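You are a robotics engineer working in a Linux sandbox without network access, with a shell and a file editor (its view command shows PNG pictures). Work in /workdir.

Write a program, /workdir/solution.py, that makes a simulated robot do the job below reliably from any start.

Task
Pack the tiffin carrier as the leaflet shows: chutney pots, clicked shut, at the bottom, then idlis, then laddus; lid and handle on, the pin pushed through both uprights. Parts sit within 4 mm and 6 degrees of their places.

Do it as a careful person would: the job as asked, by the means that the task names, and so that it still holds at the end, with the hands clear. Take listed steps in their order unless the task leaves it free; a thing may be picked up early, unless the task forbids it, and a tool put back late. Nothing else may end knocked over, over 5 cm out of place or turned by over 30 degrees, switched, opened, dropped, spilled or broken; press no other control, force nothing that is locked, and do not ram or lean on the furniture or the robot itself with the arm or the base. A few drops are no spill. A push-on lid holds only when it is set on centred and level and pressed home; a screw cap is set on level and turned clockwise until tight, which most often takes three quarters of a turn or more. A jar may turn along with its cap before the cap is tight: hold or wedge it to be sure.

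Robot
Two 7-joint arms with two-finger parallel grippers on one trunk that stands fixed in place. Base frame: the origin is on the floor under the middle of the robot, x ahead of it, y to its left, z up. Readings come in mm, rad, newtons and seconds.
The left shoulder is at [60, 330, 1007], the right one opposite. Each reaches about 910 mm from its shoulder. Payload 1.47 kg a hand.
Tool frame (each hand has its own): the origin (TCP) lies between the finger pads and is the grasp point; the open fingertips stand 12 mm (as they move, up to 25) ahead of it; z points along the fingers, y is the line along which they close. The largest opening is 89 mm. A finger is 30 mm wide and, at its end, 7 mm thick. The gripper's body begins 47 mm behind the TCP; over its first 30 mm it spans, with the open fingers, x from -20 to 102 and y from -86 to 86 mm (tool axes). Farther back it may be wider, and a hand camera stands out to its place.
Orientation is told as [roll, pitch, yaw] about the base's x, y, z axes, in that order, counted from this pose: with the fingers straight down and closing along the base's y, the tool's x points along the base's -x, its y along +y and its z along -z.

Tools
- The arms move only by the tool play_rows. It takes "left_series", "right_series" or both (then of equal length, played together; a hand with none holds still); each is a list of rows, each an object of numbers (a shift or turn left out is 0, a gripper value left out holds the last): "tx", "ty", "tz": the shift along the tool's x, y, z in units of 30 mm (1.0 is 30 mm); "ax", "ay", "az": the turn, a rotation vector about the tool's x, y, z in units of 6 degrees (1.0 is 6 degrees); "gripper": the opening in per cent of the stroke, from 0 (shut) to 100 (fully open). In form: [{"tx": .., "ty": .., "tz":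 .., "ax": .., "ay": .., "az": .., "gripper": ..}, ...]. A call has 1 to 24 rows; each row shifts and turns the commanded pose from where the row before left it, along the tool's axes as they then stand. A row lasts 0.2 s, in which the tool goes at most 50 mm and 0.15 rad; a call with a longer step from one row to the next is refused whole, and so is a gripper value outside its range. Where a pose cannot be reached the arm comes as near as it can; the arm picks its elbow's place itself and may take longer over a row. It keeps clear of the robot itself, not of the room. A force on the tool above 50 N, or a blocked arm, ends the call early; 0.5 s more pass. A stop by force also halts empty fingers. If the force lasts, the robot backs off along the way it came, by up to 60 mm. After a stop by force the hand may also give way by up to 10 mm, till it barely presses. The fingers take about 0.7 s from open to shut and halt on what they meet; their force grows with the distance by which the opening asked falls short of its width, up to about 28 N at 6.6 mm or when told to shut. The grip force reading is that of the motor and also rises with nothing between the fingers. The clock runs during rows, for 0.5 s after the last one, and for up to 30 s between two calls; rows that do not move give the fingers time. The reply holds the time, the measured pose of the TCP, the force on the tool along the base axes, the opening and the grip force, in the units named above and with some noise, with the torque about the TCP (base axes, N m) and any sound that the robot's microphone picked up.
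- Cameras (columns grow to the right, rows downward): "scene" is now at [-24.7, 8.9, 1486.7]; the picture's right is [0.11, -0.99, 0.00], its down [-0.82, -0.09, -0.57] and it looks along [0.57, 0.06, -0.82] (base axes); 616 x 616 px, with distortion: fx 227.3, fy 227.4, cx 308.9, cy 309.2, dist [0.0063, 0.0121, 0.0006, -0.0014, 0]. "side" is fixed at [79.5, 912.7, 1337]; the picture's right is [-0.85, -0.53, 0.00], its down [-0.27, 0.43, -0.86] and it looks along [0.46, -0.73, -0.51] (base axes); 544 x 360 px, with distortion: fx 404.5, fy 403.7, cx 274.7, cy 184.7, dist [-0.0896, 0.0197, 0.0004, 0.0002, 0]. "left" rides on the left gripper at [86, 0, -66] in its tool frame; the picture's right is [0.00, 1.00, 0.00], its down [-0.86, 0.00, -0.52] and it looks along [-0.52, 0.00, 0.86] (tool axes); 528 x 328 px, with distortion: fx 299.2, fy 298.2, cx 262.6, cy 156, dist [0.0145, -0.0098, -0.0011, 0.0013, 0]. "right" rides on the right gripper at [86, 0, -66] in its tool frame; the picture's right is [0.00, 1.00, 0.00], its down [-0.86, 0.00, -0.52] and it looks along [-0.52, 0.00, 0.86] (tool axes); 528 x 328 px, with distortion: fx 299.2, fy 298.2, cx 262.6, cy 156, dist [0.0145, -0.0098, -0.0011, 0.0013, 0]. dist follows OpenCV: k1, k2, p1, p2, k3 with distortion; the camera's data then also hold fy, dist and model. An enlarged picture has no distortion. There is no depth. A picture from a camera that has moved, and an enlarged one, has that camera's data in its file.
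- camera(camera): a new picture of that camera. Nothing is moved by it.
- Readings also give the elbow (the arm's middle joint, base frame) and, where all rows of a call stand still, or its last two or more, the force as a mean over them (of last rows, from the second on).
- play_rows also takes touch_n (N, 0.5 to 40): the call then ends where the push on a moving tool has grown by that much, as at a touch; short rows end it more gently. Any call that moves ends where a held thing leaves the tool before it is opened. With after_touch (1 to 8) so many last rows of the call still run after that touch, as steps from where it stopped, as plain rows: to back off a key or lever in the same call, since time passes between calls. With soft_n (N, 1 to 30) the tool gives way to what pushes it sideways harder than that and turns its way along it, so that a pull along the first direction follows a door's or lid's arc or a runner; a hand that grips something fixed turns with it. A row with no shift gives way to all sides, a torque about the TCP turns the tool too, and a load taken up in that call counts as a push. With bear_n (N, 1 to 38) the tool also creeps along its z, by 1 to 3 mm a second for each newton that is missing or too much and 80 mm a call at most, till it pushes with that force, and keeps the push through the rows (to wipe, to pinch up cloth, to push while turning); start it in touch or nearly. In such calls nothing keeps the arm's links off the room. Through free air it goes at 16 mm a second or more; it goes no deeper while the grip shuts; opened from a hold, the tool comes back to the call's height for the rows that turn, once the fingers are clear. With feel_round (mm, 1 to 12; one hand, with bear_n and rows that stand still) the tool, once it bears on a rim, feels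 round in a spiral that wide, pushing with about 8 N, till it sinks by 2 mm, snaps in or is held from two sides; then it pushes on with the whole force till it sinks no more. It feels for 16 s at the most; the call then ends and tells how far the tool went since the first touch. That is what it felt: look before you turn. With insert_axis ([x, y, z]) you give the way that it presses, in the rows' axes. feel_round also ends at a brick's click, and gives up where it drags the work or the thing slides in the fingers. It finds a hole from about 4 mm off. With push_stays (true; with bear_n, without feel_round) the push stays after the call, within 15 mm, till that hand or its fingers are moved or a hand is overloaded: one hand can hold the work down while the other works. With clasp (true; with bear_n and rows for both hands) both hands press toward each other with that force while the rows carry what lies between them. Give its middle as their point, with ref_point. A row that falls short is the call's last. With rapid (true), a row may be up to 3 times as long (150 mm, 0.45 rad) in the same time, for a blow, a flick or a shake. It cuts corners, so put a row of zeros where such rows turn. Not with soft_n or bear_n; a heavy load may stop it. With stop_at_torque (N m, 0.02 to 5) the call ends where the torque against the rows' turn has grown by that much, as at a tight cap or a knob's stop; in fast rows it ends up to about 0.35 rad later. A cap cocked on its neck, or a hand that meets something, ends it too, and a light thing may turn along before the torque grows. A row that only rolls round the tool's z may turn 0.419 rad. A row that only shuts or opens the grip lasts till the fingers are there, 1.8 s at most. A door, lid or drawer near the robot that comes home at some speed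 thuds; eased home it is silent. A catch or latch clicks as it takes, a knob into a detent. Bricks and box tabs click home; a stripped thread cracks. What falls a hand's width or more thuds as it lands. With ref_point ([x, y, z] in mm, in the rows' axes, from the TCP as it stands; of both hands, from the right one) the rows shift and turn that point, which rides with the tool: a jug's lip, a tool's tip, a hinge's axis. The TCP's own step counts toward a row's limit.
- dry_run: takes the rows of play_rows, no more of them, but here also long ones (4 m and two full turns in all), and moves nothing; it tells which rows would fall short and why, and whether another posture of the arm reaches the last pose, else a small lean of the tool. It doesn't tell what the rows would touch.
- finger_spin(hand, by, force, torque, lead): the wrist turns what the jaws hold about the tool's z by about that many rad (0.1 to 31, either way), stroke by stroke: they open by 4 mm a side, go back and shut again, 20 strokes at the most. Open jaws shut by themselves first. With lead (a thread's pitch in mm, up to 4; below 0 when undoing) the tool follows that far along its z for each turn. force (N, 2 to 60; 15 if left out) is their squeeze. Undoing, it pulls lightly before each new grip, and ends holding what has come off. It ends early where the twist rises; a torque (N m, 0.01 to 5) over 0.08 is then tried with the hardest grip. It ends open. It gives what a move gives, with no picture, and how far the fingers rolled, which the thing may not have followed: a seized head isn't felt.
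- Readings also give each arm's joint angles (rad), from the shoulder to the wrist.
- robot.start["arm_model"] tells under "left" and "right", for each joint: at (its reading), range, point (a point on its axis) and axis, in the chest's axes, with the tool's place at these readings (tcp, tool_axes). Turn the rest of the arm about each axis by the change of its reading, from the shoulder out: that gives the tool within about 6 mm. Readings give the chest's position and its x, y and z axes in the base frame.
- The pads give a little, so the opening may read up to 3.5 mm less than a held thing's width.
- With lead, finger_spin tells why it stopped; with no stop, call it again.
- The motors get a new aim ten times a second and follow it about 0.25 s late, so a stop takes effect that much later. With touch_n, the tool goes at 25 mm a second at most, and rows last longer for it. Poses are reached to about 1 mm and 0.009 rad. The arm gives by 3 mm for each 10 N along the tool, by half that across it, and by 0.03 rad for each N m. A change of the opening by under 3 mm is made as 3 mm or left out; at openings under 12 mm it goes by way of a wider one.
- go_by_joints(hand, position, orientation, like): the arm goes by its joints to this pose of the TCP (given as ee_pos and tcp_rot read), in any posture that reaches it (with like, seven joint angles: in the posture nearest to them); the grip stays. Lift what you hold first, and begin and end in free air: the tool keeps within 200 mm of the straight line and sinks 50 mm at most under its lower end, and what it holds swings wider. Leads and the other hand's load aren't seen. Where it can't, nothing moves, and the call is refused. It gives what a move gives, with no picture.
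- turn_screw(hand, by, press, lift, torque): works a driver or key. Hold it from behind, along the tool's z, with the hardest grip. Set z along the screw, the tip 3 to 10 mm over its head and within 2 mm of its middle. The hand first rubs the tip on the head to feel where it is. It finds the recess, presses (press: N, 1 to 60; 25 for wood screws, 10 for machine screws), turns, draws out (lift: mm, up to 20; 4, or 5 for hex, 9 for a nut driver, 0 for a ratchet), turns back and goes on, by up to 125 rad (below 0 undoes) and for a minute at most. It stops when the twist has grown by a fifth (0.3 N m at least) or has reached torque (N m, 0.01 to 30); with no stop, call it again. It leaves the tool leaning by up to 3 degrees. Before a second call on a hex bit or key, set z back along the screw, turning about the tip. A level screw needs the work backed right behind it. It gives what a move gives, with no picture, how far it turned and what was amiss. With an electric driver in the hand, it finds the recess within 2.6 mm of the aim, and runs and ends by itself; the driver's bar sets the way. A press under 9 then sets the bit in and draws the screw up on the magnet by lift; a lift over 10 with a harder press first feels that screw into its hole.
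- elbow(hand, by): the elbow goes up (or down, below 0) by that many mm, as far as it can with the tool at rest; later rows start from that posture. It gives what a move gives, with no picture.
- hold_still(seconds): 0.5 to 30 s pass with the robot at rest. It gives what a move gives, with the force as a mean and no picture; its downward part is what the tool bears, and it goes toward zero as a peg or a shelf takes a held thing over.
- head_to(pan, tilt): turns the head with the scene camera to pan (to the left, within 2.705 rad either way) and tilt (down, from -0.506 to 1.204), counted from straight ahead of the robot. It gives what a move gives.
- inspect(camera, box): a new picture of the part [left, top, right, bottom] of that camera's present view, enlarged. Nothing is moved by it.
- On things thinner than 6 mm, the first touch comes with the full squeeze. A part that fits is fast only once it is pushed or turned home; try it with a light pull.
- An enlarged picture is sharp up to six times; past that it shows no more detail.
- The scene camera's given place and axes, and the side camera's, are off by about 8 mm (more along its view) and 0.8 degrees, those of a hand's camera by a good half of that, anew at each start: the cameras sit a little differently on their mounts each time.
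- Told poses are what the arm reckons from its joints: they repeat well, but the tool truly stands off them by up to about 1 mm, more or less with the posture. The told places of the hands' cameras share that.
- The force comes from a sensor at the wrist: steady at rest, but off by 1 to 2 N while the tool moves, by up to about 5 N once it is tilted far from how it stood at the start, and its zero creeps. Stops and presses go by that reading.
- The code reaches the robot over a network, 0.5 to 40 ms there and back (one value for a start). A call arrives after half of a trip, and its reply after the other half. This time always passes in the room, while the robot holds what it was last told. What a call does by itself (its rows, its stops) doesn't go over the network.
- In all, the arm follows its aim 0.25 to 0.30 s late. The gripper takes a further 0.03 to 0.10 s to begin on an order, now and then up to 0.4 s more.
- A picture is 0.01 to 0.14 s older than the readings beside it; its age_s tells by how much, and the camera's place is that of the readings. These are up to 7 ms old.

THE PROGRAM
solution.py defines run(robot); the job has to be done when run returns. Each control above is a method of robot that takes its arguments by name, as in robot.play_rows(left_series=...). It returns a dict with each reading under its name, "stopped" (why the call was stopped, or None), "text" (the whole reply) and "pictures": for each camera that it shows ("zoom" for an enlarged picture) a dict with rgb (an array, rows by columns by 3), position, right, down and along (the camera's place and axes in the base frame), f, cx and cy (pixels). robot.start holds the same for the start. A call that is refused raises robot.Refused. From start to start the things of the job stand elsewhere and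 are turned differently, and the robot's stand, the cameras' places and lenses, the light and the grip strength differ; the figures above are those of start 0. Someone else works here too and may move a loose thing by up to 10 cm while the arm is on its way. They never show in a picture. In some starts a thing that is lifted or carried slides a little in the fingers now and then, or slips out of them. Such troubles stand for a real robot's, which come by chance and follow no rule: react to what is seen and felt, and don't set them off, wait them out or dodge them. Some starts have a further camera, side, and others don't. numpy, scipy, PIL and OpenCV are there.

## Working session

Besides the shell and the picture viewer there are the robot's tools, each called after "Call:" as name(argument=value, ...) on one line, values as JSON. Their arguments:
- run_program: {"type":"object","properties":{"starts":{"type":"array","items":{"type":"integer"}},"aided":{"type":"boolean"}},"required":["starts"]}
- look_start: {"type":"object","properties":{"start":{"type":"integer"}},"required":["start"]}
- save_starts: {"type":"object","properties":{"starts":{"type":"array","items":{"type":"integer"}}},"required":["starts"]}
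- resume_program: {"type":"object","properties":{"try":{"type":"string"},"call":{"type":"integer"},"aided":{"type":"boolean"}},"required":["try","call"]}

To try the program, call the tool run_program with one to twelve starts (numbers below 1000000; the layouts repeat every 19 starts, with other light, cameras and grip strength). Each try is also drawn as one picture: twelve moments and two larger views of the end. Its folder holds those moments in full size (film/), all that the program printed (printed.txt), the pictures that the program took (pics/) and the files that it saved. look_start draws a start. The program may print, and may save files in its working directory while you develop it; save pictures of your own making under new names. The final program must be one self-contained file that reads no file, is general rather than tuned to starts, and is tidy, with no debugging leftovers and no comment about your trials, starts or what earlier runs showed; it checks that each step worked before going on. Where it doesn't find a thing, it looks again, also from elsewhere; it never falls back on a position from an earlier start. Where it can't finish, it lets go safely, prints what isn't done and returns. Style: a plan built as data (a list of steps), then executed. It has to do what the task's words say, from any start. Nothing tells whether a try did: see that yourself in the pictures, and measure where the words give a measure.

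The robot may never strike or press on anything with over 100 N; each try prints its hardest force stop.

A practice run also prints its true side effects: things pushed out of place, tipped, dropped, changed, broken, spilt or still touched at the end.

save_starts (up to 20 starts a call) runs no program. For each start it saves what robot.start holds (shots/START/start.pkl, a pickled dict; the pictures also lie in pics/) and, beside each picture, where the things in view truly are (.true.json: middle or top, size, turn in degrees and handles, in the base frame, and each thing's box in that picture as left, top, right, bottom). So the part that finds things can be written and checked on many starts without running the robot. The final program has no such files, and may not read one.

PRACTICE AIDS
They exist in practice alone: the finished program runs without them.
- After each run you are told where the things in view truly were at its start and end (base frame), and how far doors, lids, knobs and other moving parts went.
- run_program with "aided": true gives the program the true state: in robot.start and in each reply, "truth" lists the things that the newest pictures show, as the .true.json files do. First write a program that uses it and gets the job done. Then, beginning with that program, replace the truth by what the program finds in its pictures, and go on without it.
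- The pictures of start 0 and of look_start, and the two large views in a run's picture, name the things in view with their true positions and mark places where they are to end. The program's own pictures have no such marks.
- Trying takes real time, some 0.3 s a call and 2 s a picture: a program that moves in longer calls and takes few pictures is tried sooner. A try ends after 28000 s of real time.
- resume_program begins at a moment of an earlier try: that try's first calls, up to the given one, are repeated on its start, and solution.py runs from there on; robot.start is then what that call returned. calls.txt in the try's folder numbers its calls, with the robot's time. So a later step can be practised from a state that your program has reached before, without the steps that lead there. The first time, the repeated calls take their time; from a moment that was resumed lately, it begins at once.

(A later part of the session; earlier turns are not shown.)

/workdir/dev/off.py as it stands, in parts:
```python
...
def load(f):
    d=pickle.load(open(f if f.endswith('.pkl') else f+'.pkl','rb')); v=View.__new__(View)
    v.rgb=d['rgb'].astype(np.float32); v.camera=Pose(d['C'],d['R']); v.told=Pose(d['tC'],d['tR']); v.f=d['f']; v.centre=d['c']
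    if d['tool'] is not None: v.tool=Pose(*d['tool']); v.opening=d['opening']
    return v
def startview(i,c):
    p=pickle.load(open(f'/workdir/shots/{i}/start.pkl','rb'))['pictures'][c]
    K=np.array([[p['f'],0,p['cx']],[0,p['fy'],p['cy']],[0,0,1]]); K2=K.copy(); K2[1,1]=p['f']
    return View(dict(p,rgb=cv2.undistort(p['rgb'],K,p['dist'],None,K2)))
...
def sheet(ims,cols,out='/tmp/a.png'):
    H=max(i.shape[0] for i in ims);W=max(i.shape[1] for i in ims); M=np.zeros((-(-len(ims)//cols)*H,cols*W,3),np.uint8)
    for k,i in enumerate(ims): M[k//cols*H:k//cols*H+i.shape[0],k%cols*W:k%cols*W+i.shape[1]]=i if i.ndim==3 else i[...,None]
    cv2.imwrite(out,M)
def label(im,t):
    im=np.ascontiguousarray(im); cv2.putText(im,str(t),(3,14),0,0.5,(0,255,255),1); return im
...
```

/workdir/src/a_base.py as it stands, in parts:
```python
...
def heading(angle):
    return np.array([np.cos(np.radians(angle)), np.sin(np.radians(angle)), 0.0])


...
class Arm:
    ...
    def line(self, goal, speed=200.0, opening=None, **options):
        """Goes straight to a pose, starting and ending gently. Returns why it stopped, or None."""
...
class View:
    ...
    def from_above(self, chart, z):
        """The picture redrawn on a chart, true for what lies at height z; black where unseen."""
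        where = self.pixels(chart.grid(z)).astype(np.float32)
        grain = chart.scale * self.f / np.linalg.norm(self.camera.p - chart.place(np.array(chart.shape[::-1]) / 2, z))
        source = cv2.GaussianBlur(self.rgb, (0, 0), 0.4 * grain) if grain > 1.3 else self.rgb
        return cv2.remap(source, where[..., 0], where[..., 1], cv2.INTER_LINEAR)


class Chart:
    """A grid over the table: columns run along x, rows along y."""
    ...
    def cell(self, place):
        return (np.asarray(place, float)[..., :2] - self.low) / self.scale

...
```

```bash
cd /workdir; cat dev/dbg.py; cat dev/off.py; cat dev/x5.py; cat dev/mont.py
```

```text
# ======== development only ========
import pickle,time,sys
np.set_printoptions(precision=1,suppress=True,linewidth=170)
def dump(name,v):
    cv2.imwrite(name+'.jpg',v.rgb[:,:,::-1].astype(np.uint8))
    pickle.dump(dict(rgb=v.rgb.astype(np.uint8),C=v.camera.p,R=v.camera.R,tC=v.told.p,tR=v.told.R,f=v.f,c=v.centre,tool=(v.tool.p,v.tool.R) if hasattr(v,'tool') else None,opening=getattr(v,'opening',None)),open(name+'.pkl','wb'))
def ball(P,r): return np.array(P,float)+r*np.vstack([np.eye(3),-np.eye(3)])
class Spy:
    def __init__(s,r): s.r=r; s.start=r.start; s.Refused=r.Refused; s.n=0; s.log=open('log.txt','w'); s.truth=None
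    def __getattr__(s,name):
        def f(**k):
            s.n+=1; r=getattr(s.r,name)(**k)
            if 'truth' in r: s.truth=r['truth']
            t=[l for l in r['text'].split('\n') if not l.startswith(('left_','right_','chest','head','t:','left joints','right joints'))]
            h='left' if 'left_series' in k or k.get('hand')=='left' else 'right' if 'right_series' in k or k.get('hand')=='right' else None
            o={a:b for a,b in k.items() if 'series' not in a}
            if h: print(s.n,name,h[0],len(k.get(h+'_series',[])),o,'t',r['t'],r[h+'_ee_pos'],np.degrees(r[h+'_tcp_rot'])[::-1],'F',r[h+'_force'],'w',r[h+'_width'],r[h+'_gripper_force'],'q',np.degrees(r[h+'_joint angles']).round().astype(int),t or '',file=s.log,flush=True)
            elif name=='hold_still': print(s.n,name,r['left_force'],r['right_force'],t or '',file=s.log,flush=True)
            else: print(s.n,name,o,file=s.log,flush=True)
            return r
        return f
import sys,pickle,glob,json; sys.path.insert(0,'/workdir')
exec(''.join(open(f).read() for f in sorted(glob.glob('/workdir/src/*.py')))+open('/workdir/dev/dbg.py').read())
def load(f):
    d=pickle.load(open(f if f.endswith('.pkl') else f+'.pkl','rb')); v=View.__new__(View)
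    v.rgb=d['rgb'].astype(np.float32); v.camera=Pose(d['C'],d['R']); v.told=Pose(d['tC'],d['tR']); v.f=d['f']; v.centre=d['c']
    if d['tool'] is not None: v.tool=Pose(*d['tool']); v.opening=d['opening']
    return v
def startview(i,c):
    p=pickle.load(open(f'/workdir/shots/{i}/start.pkl','rb'))['pictures'][c]
    K=np.array([[p['f'],0,p['cx']],[0,p['fy'],p['cy']],[0,0,1]]); K2=K.copy(); K2[1,1]=p['f']
    return View(dict(p,rgb=cv2.undistort(p['rgb'],K,p['dist'],None,K2)))
def draw(v,lines,k=2,gain=1.0,col=(0,255,255)):
    im=cv2.resize(np.clip(v.rgb[:,:,::-1]*gain,0,255).astype(np.uint8),None,fx=k,fy=k,interpolation=cv2.INTER_CUBIC)
    for P in lines:
        for q in (v.pixels(np.atleast_2d(P))+.5)*k-.5:
            if abs(q).max()<1e4: cv2.circle(im,tuple(int(a) for a in (q*16).round()),10,col,-1,cv2.LINE_AA,4)
    return im
def sheet(ims,cols,out='/tmp/a.png'):
    H=max(i.shape[0] for i in ims);W=max(i.shape[1] for i in ims); M=np.zeros((-(-len(ims)//cols)*H,cols*W,3),np.uint8)
    for k,i in enumerate(ims): M[k//cols*H:k//cols*H+i.shape[0],k%cols*W:k%cols*W+i.shape[1]]=i if i.ndim==3 else i[...,None]
    cv2.imwrite(out,M)
def label(im,t):
    im=np.ascontiguousarray(im); cv2.putText(im,str(t),(3,14),0,0.5,(0,255,255),1); return im
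def gradn(v,P,Tn,sig=0.8):
    if not hasattr(v,'_g'):
        L=cv2.GaussianBlur(np.log(v.rgb+10),(0,0),sig); v._g=(cv2.Sobel(L,-1,1,0)/8,cv2.Sobel(L,-1,0,1)/8)
    a=v.pixels(P); t=v.pixels(P+Tn)-a; t/=np.linalg.norm(t,axis=-1,keepdims=True); a=a.astype(np.float32)
    gx,gy=(cv2.remap(g,a[...,0],a[...,1],cv2.INTER_LINEAR) for g in v._g)
    return np.sqrt(((gx*t[...,1:]-gy*t[...,:1])**2).mean(-1))
def rzmap(vs,c,rs,zs):
    th=np.radians(np.arange(0,360,3)); out=np.zeros((len(zs),len(rs)))
    for i,z in enumerate(zs):
        P=np.stack([c[0]+np.outer(rs,np.cos(th)),c[1]+np.outer(rs,np.sin(th)),np.full((len(rs),len(th)),z)],-1); T=np.stack([-np.sin(th),np.cos(th),0*th],-1)*.1
        out[i]=sum(np.tanh(gradn(v,P,T)/.05).mean(1) for v in vs)/len(vs)
    return out
def plane(v,O,ax,ay,w,h,k,gain=1.5,step=5):
    O,ax,ay=map(np.array,(O,ax,ay)); U,V=np.meshgrid(np.arange(w[0],w[1],1/k),np.arange(h[0],h[1],1/k))
    uv=v.pixels(O+U[...,None]*ax+V[...,None]*ay).astype(np.float32)
    im=np.clip(cv2.remap(v.rgb,uv[...,0],uv[...,1],cv2.INTER_CUBIC)[:,:,::-1]*gain,0,255).astype(np.uint8).copy()
    for a in range(int(np.ceil(w[0]/step))*step,int(w[1]),step):
        x=int((a-w[0])*k); cv2.putText(im,str(a),(x-8,im.shape[0]-3),0,.35,(0,255,255))
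        for b in range(int(np.ceil(h[0]/step))*step,int(h[1]),step): cv2.circle(im,(x,int((b-h[0])*k)),1,(0,255,255),-1)
    for b in range(int(np.ceil(h[0]/step))*step,int(h[1]),step): cv2.putText(im,str(b),(0,int((b-h[0])*k)+4),0,.35,(0,255,255))
    return im
def run(robot):
    np.set_printoptions(precision=2,suppress=True,linewidth=150)
    robot=Spy(robot); rd=dict(robot.start); L=Arm(robot,rd,'left'); R=Arm(robot,rd,'right'); E=Eyes(robot)
    R.go(R.aim.raised(70)); R.go(tool_pose([400,-300,1240],60)); R.go(tool_pose([350,-300,1050],180))
    def rep(a,g): print(a.side,g.p,tool_angles(g),'err',a.pose.p-g.p,round(a.pose.angle_to(g),2),'slack',round(a.slack(g)),'tw',round(a.twist(g)),np.degrees(a.reading('joint angles')).round())
    for a,T in ((L,[520,330,740]),(R,[520,-200,740])):
        vs=[]
        for yaw,lean,d in [(60,0,380),(60,20,370),(180,20,370),(180,-5,420),(300,20,370),(300,0,380)]:
            g=viewpoint(T,d,yaw,lean); a.go(g); rep(a,g); vs.append(E.take(a.side,[44,0,484,273])); dump(f'cal_{a.side}_{len(vs)}',vs[-1])
        t=time.time(); m,z=calibrate(vs,T); E.mounting[a.side]=m; print('CAL',m.p,Rotation.from_matrix(m.R).as_rotvec(degrees=True),z,time.time()-t)
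        a.go(tool_pose([330,T[1]*1.4,1080],180))
    def shot(a,name,T,r,d,yaw,lean):
        g=viewpoint(T,d,yaw,lean)
        if apart(a.aim.p,g.p)>60:
            a.go(Pose([*a.aim.p[:2],max(965,a.aim.p[2])],a.aim.R)); a.go(Pose([*g.p[:2],max(965,g.p[2])],g.R))
        a.go(g); rep(a,g); dump(name,E.by_hand(a,ball(T,r)))
    shot(L,'tin1',[532,516,775],70,240,190,25)
    shot(L,'tin2',[532,516,770],62,240,100,-25)
    shot(L,'tin3',[532,516,770],62,240,13+360-30,-20)
    shot(L,'pot1',[510,304,760],30,240,190,10)
    shot(L,'pot2',[510,304,760],30,240,100,-25)
    shot(L,'fr1',[632,66,830],100,300,176,25)
    shot(L,'fr2',[632,66,830],100,300,176,12)
    shot(L,'fr3',[632,66,830],100,300,266,0)
    shot(L,'fr4',[636,128,900],28,240,286,-35)
    shot(L,'fr5',[636,128,760],40,340,286,-15)
    L.go(tool_pose([450,400,1050],270))
    shot(R,'lid1',[482,-44,750],62,240,100,-25)
    shot(R,'lid2',[482,-44,750],62,240,190,15)
    shot(R,'pin1',[496,-232,756],60,240,190,20)
    shot(R,'han1',[455,-383,760],72,240,190,20)
    shot(R,'han2',[455,-383,770],50,240,262,-20)
    R.go(tool_pose([450,-150,1000],270))
    L.go(viewpoint([450,-150,1050],380,270,-59)); rep(L,L.aim)
    for yaw in (270,180):
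        R.go(tool_pose([450,-150,1000],yaw))
        for w in (89,48,6):
            R.grip(w); v=E.by_hand(L,ball([450,-150,1070],115)); v.tool=R.pose; dump(f'g_{yaw}_{w}',v)
            if w==48: v=E.by_hand(L,ball([450,-150,1015],45)); v.tool=R.pose; dump(f'gz_{yaw}',v)
    g=tool_pose([350,-300,1050],120,10); R.go(g); rep(R,g)
    for k in range(4):
        g=g.shifted([7,-5,-3]); R.go(g); rep(R,g); n=rd['t']; R.settle(g); rep(R,g); print(rd['t']-n)
import sys,cv2,numpy as np
# mont.py out cols scale [r] files...
out,cols,sc=sys.argv[1],int(sys.argv[2]),float(sys.argv[3]); fs=sys.argv[4:]
rot=False
if fs[0]=='r': rot=True; fs=fs[1:]
ims=[]
for f in fs:
    im=cv2.imread(f)
    if rot: im=im[::-1,::-1].copy()
    im=cv2.resize(im,None,fx=sc,fy=sc,interpolation=cv2.INTER_CUBIC if sc>=1 else cv2.INTER_AREA)
    cv2.putText(im,'/'.join(f.split('/')[-1:]),(3,12),0,0.45,(0,255,255),1); ims.append(im)
H=max(i.shape[0] for i in ims);W=max(i.shape[1] for i in ims)
rows=-(-len(ims)//cols); M=np.zeros((rows*H,cols*W,3),np.uint8)
for k,i in enumerate(ims): M[k//cols*H:k//cols*H+i.shape[0],k%cols*W:k%cols*W+i.shape[1]]=i
cv2.imwrite(out,M)
```

View /workdir/start0/pics/000_scene.png

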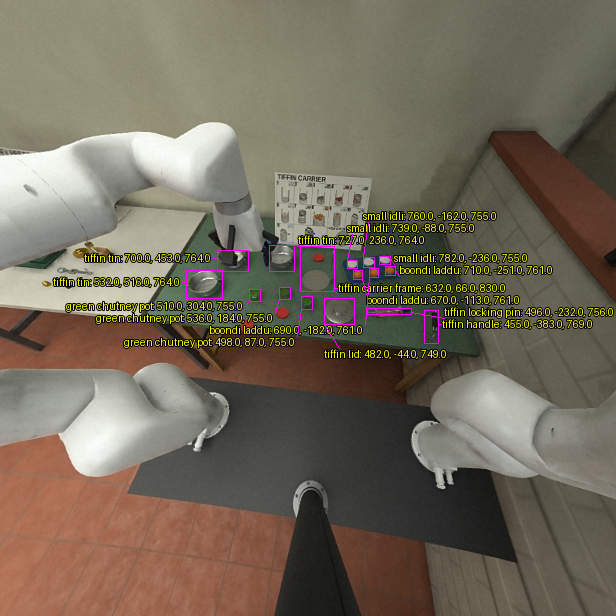

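View /workdir/start0/pics/000_side.png

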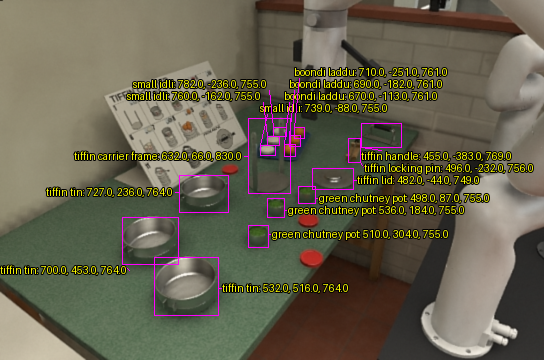

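```bash
cd /workdir; ls runs/008_start0 runs/003_start0 runs/003_start0/pics | head -150; cat shots/0/pics/000_scene.true.json | head -c 3500
```

```text
runs/003_start0:
calls.txt
film
film.png
fin.json
fin.png
food.json
food.png
grip_a.json
grip_a.png
grip_b.json
grip_b.png
h_a.json
h_a.png
h_b.json
h_b.png
leaf.json
leaf.png
lid_a.json
lid_a.png
p1.json
p1.png
p10.json
p10.png
p11.json
p11.png
p2.json
p2.png
p3.json
p3.png
p4.json
p4.png
p5.json
p5.png
p6.json
p6.png
p7.json
p7.png
p8.json
p8.png
p9.json
p9.png
pics
pin_a.json
pin_a.png
pin_b.json
pin_b.png
pot_a.json
pot_a.png
pot_b.json
pot_b.png
printed.txt
solution.py
tin_a.json
tin_a.png
tin_b.json
tin_b.png
tin_c.json
tin_c.png
top.json
top.png

runs/003_start0/pics:
000_left.json
000_left.png
000_right.json
000_right.png
000_scene.json
000_scene.png
000_side.json
000_side.png
003_left.json
003_left.png
005_left.json
005_left.png
006_zoom.json
006_zoom.png
007_zoom.json
007_zoom.png
008_zoom.json
008_zoom.png
009_zoom.json
009_zoom.png
010_zoom.json
010_zoom.png
011_zoom.json
011_zoom.png
012_zoom.json
012_zoom.png
013_zoom.json
013_zoom.png
014_zoom.json
014_zoom.png
015_zoom.json
015_zoom.png
016_zoom.json
016_zoom.png
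017_zoom.json
017_zoom.png
018_zoom.json
018_zoom.png
022_left.json
022_left.png
023_zoom.json
023_zoom.png
025_left.json
025_left.png
026_zoom.json
026_zoom.png
029_left.json
029_left.png
030_zoom.json
030_zoom.png
032_left.json
032_left.png
033_zoom.json
033_zoom.png
035_left.json
035_left.png
036_zoom.json
036_zoom.png
039_side.json
039_side.png
040_zoom.json
040_zoom.png
041_scene.json
041_scene.png
042_zoom.json
042_zoom.png
048_right.json
048_right.png
049_zoom.json
049_zoom.png
051_right.json
051_right.png
052_zoom.json
052_zoom.png
055_right.json
055_right.png
056_zoom.json
056_zoom.png
058_right.json
058_right.png
059_zoom.json
059_zoom.png
061_right.json
061_right.png
062_zoom.json
062_zoom.png
064_right.json
{"time_s": 0.0, "things": [{"name": "tiffin carrier frame", "centre": [632.0, 66.0, 830.0], "size": [127.0, 120.0, 180.0], "yaw": -94.0, "tilt": 0, "foot_top_z": [740.0, 920.0], "box": [300, 246, 334, 291]}, {"name": "tiffin tin", "centre": [727.0, 236.0, 764.0], "size": [134.0, 118.0, 48.0], "yaw": -114.0, "tilt": 0, "foot_top_z": [740.0, 788.0], "box": [269, 245, 294, 271]}, {"name": "tiffin tin", "centre": [700.0, 453.0, 764.0], "size": [134.0, 118.0, 48.0], "yaw": -94.0, "tilt": 0, "foot_top_z": [740.0, 788.0], "box": [217, 250, 248, 271]}, {"name": "tiffin tin", "centre": [532.0, 516.0, 764.0], "size": [134.0, 118.0, 48.0], "yaw": 103.0, "tilt": 0, "foot_top_z": [740.0, 788.0], "box": [186, 270, 222, 298]}, {"name": "green chutney pot", "centre": [510.0, 304.0, 755.0], "size": [44.0, 44.0, 30.0], "yaw": 73.0, "tilt": 0, "foot_top_z": [740.0, 770.0], "box": [249, 289, 260, 301]}, {"name": "small idli", "centre": [739.0, -88.0, 755.0], "size": [48.0, 46.0, 22.0], "yaw": -74.0, "tilt": 0, "foot_top_z": [744.0, 766.0], "box": [347, 260, 357, 268]}, {"name":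 "boondi laddu", "centre": [670.0, -113.0, 761.0], "size": [38.0, 36.0, 34.0], "yaw": -74.0, "tilt": 0, "foot_top_z": [744.0, 778.0], "box": [353, 270, 362, 279]}, {"name": "green chutney pot", "centre": [536.0, 184.0, 755.0], "size": [44.0, 44.0, 30.0], "yaw": 71.0, "tilt": 0, "foot_top_z": [740.0, 770.0], "box": [279, 287, 290, 299]}, {"name": "small idli", "centre": [760.0, -162.0, 755.0], "size": [48.0, 46.0, 22.0], "yaw": -74.0, "tilt": 0, "foot_top_z": [744.0, 766.0], "box": [363, 257, 374, 267]}, {"name": "boondi laddu", "centre": [690.0, -182.0, 761.0], "size": [38.0, 36.0, 34.0], "yaw": -74.0, "tilt": 0, "foot_top_z": [744.0, 778.0], "box": [369, 268, 378, 277]}, {"name": "green chutney pot", "centre": [498.0, 87.0, 755.0], "size": [44.0, 44.0, 30.0], "yaw": -150.0, "tilt": 0, "foot_top_z": [740.0, 770.0], "box": [301, 296, 312, 309]}, {"name": "small idli", "centre": [782.0, -236.0, 755.0], "size": [48.0, 46.0, 22.0], "yaw": -74.0, "tilt": 0, "foot_top_z": [744.0, 766.0], "box": [379, 256, 390, 264]}, {"name": "boondi laddu", "centre": [710.0, -251.0, 761.0], "size": [38.0, 36.0, 34.0], "yaw": -74.0, "tilt": 0, "foot_top_z": [744.0, 778.0], "box": [385, 266, 395, 275]}, {"name": "tiffin lid", "centre": [482.0, -44.0, 749.0], "size": [117.0, 117.0, 19.0], "yaw": 0.0, "tilt": 0, "foot_top_z": [740.0, 759.0], "box": [324, 298, 354, 324]}, {"name": "tiffin handle", "centre": [455.0, -383.0, 769.0], "size": [138.0, 30.0, 59.0], "yaw": -8.0, "tilt": 0, "foot_top_z": [740.0, 799.0], "box": [424, 310, 438, 343]}, {"name": "tiffin locking pin", "centre": [496.0, -232.0, 756.0], "size": [16.0, 16.0, 174.0], "yaw": -169.0, "tilt": 90, "foot_top_z": [748.0, 764.0], "box": [367, 308, 411, 314]}]}
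```

```bash
cd /workdir; python3 dev/mont.py /tmp/a.png 4 0.6 runs/003_start0/p{1,2,3,4,5,6,7,8,9,10,11}.png runs/003_start0/fin.png; ls runs/008_start0; python3 dev/mont.py /tmp/b.png 3 1 runs/008_start0/{tin1,tin2,tin3,pot1,pot2,fr1,fr2,fr3,fr4,fr5,lid1,lid2,pin1}.jpg runs/003_start0/h_{a,b}.png
```

```text
cal_left_1.jpg
cal_left_1.pkl
cal_left_2.jpg
cal_left_2.pkl
cal_left_3.jpg
cal_left_3.pkl
cal_left_4.jpg
cal_left_4.pkl
cal_left_5.jpg
cal_left_5.pkl
cal_left_6.jpg
cal_left_6.pkl
cal_right_1.jpg
cal_right_1.pkl
cal_right_2.jpg
cal_right_2.pkl
cal_right_3.jpg
cal_right_3.pkl
cal_right_4.jpg
cal_right_4.pkl
cal_right_5.jpg
cal_right_5.pkl
cal_right_6.jpg
cal_right_6.pkl
calls.txt
film
film.png
fr1.jpg
fr1.pkl
fr2.jpg
fr2.pkl
fr3.jpg
fr3.pkl
fr4.jpg
fr4.pkl
fr5.jpg
fr5.pkl
lid1.jpg
lid1.pkl
lid2.jpg
lid2.pkl
log.txt
pics
pin1.jpg
pin1.pkl
pot1.jpg
pot1.pkl
pot2.jpg
pot2.pkl
printed.txt
solution.py
tin1.jpg
tin1.pkl
tin2.jpg
tin2.pkl
tin3.jpg
tin3.pkl
```

View /tmp/a.png

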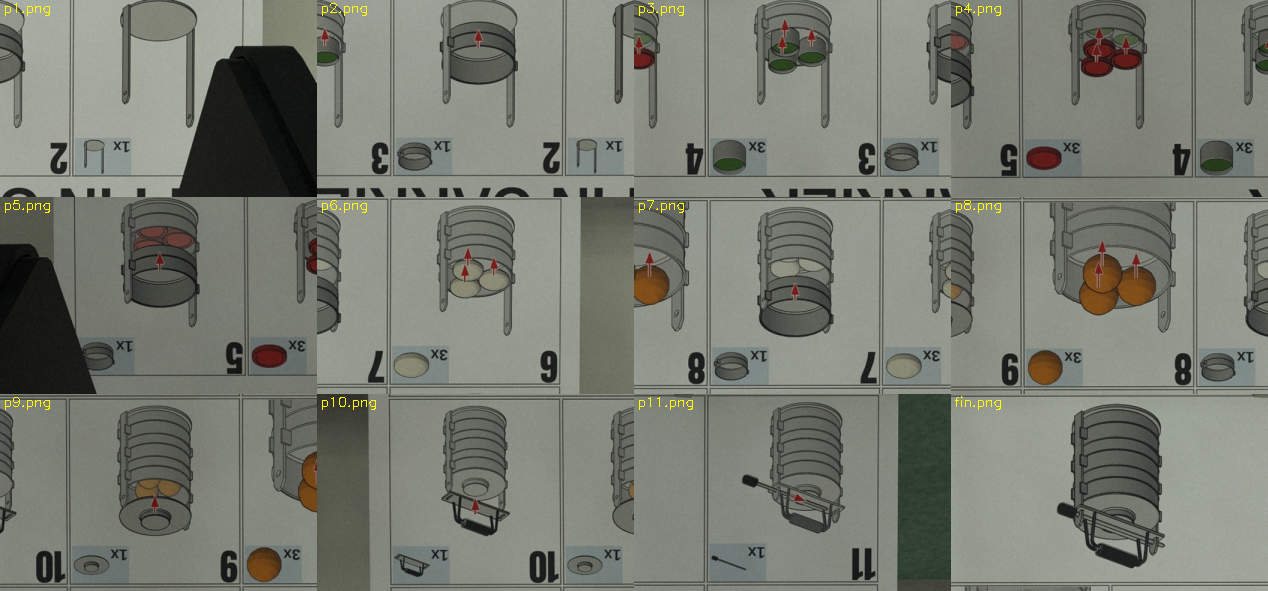

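View /tmp/b.png

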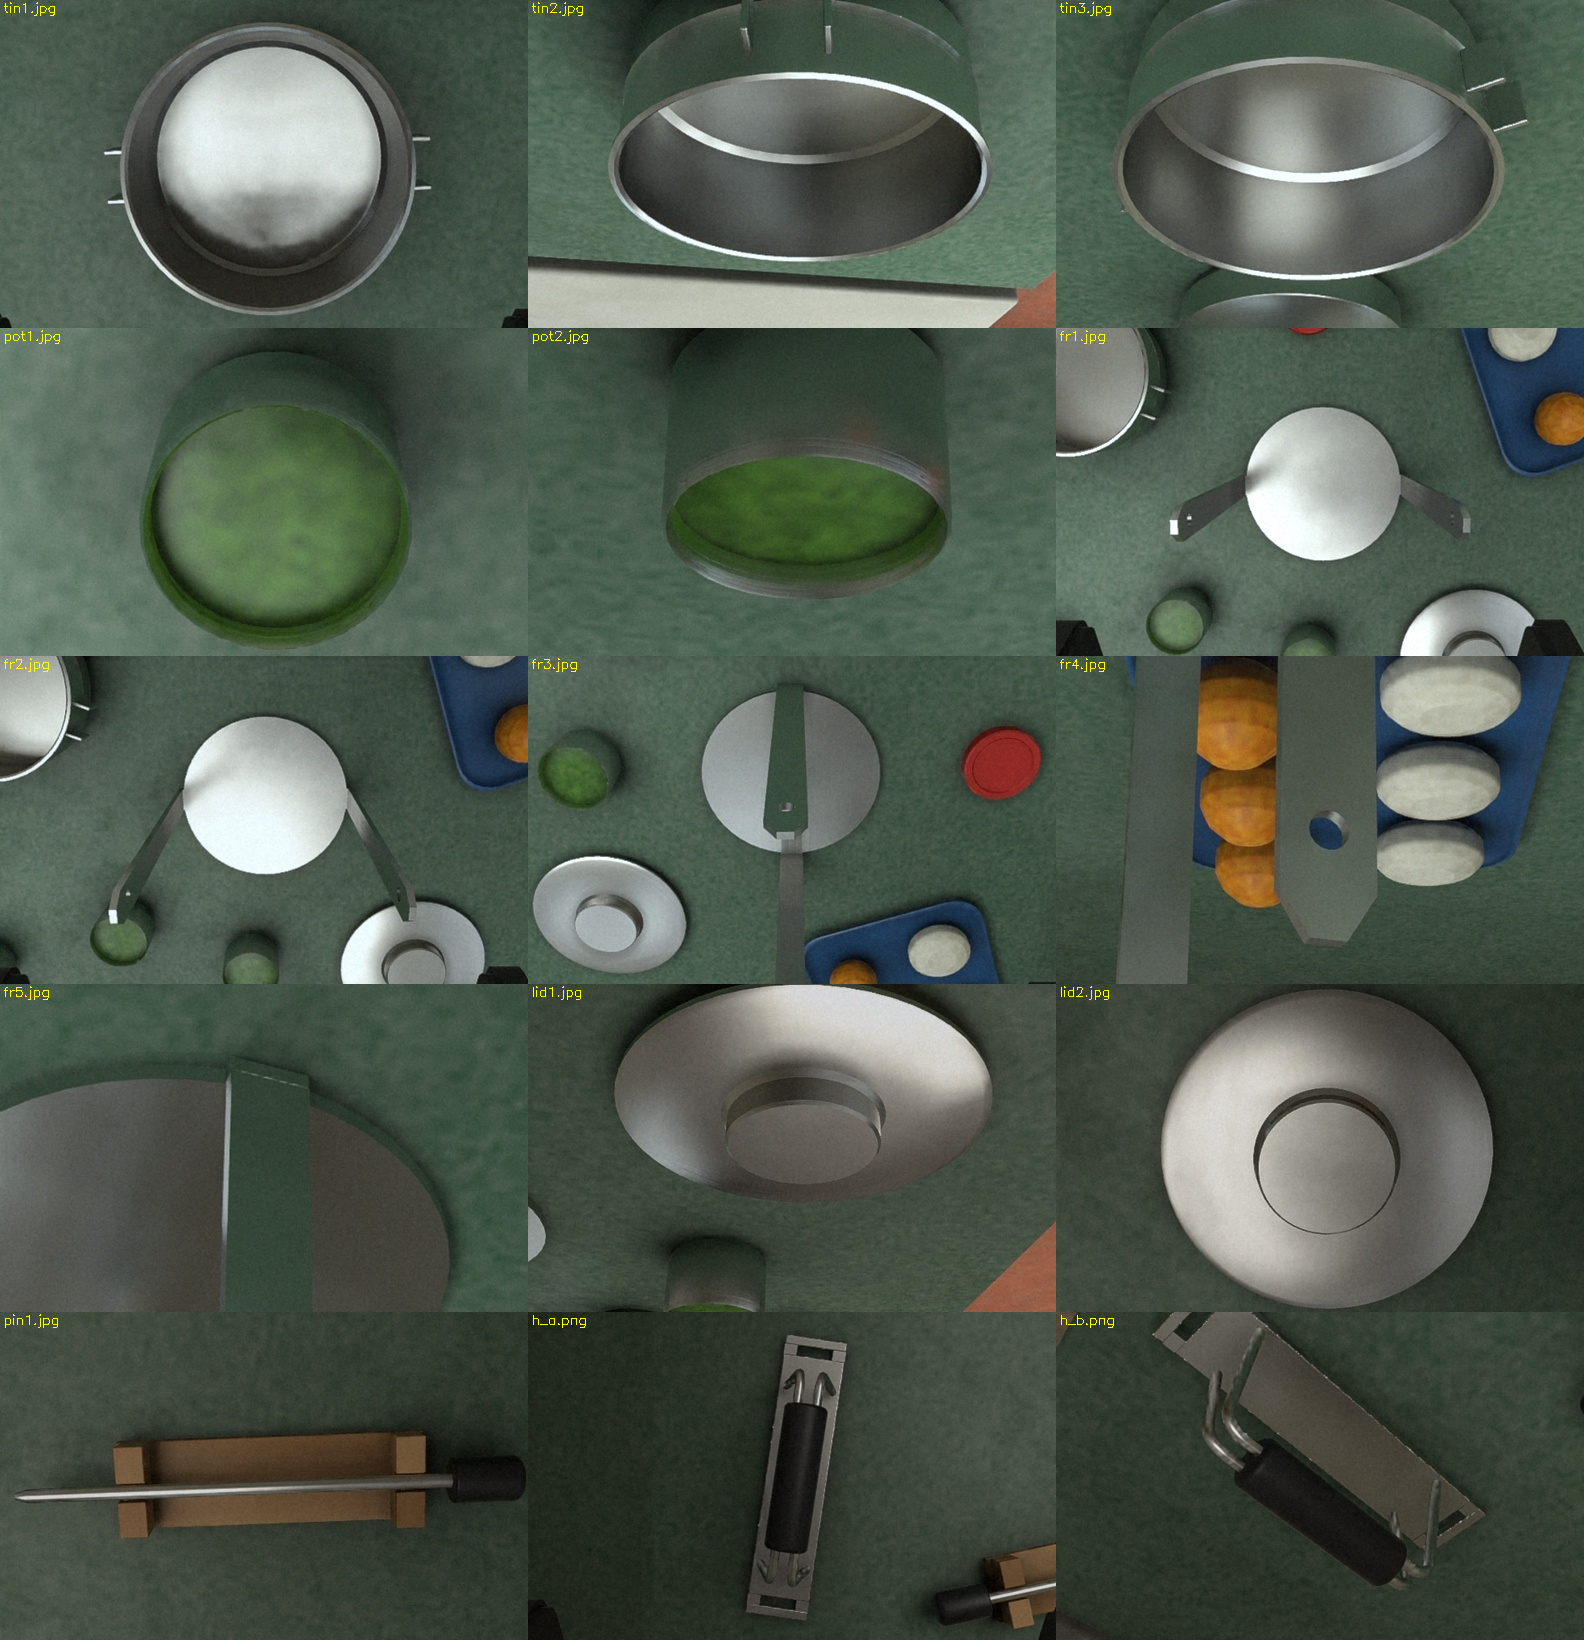

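```bash
cd /workdir; cat > /tmp/lay.py <<'E'
exec(open('/workdir/dev/off.py').read())
ims=[]
for i in range(19):
    v=startview(i,'scene'); ch=Chart([150,-620],[950,720],2.6)
    im=np.clip(v.from_above(ch,745)[:,:,::-1]*1.5,0,255).astype(np.uint8).copy()
    T={}
    for c in ('scene','side','left','right'):
        f=f'/workdir/shots/{i}/pics/000_{c}.true.json'
        try:
            for t in json.load(open(f))['things']: T[tuple(t['centre'])]=t
        except FileNotFoundError: pass
    for t in T.values():
        c=ch.cell(t['centre']); s=t['size']
        if 'pin' in t['name']: s=[174,16]; y=t['yaw']+90
        else: y=t['yaw']
        b=cv2.boxPoints((tuple(c),(s[0]/2.6,s[1]/2.6),y)).astype(int)
        cv2.polylines(im,[b],True,(0,255,255) if 'frame' not in t['name'] else (255,0,255),1)
        if 'frame' in t['name']:
            cv2.line(im,tuple(ch.cell(np.array(t['centre'])+62*heading(y)).astype(int)),tuple(ch.cell(np.array(t['centre'])-62*heading(y)).astype(int)),(255,0,255),2)
    for sy in (330,-330): cv2.circle(im,tuple(ch.cell([60,sy]).astype(int)),int(660/2.6),(255,255,0),1)
    im=np.ascontiguousarray(im.transpose(1,0,2)[::-1,::-1])
    ims.append(label(im,i))
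sheet(ims,3)
E
python3 /tmp/lay.py; python3 dev/mont.py /tmp/b.png 2 1.5 r runs/003_start0/p{3,8,11}.png runs/003_start0/fin.png
```

```text
(no output)
```

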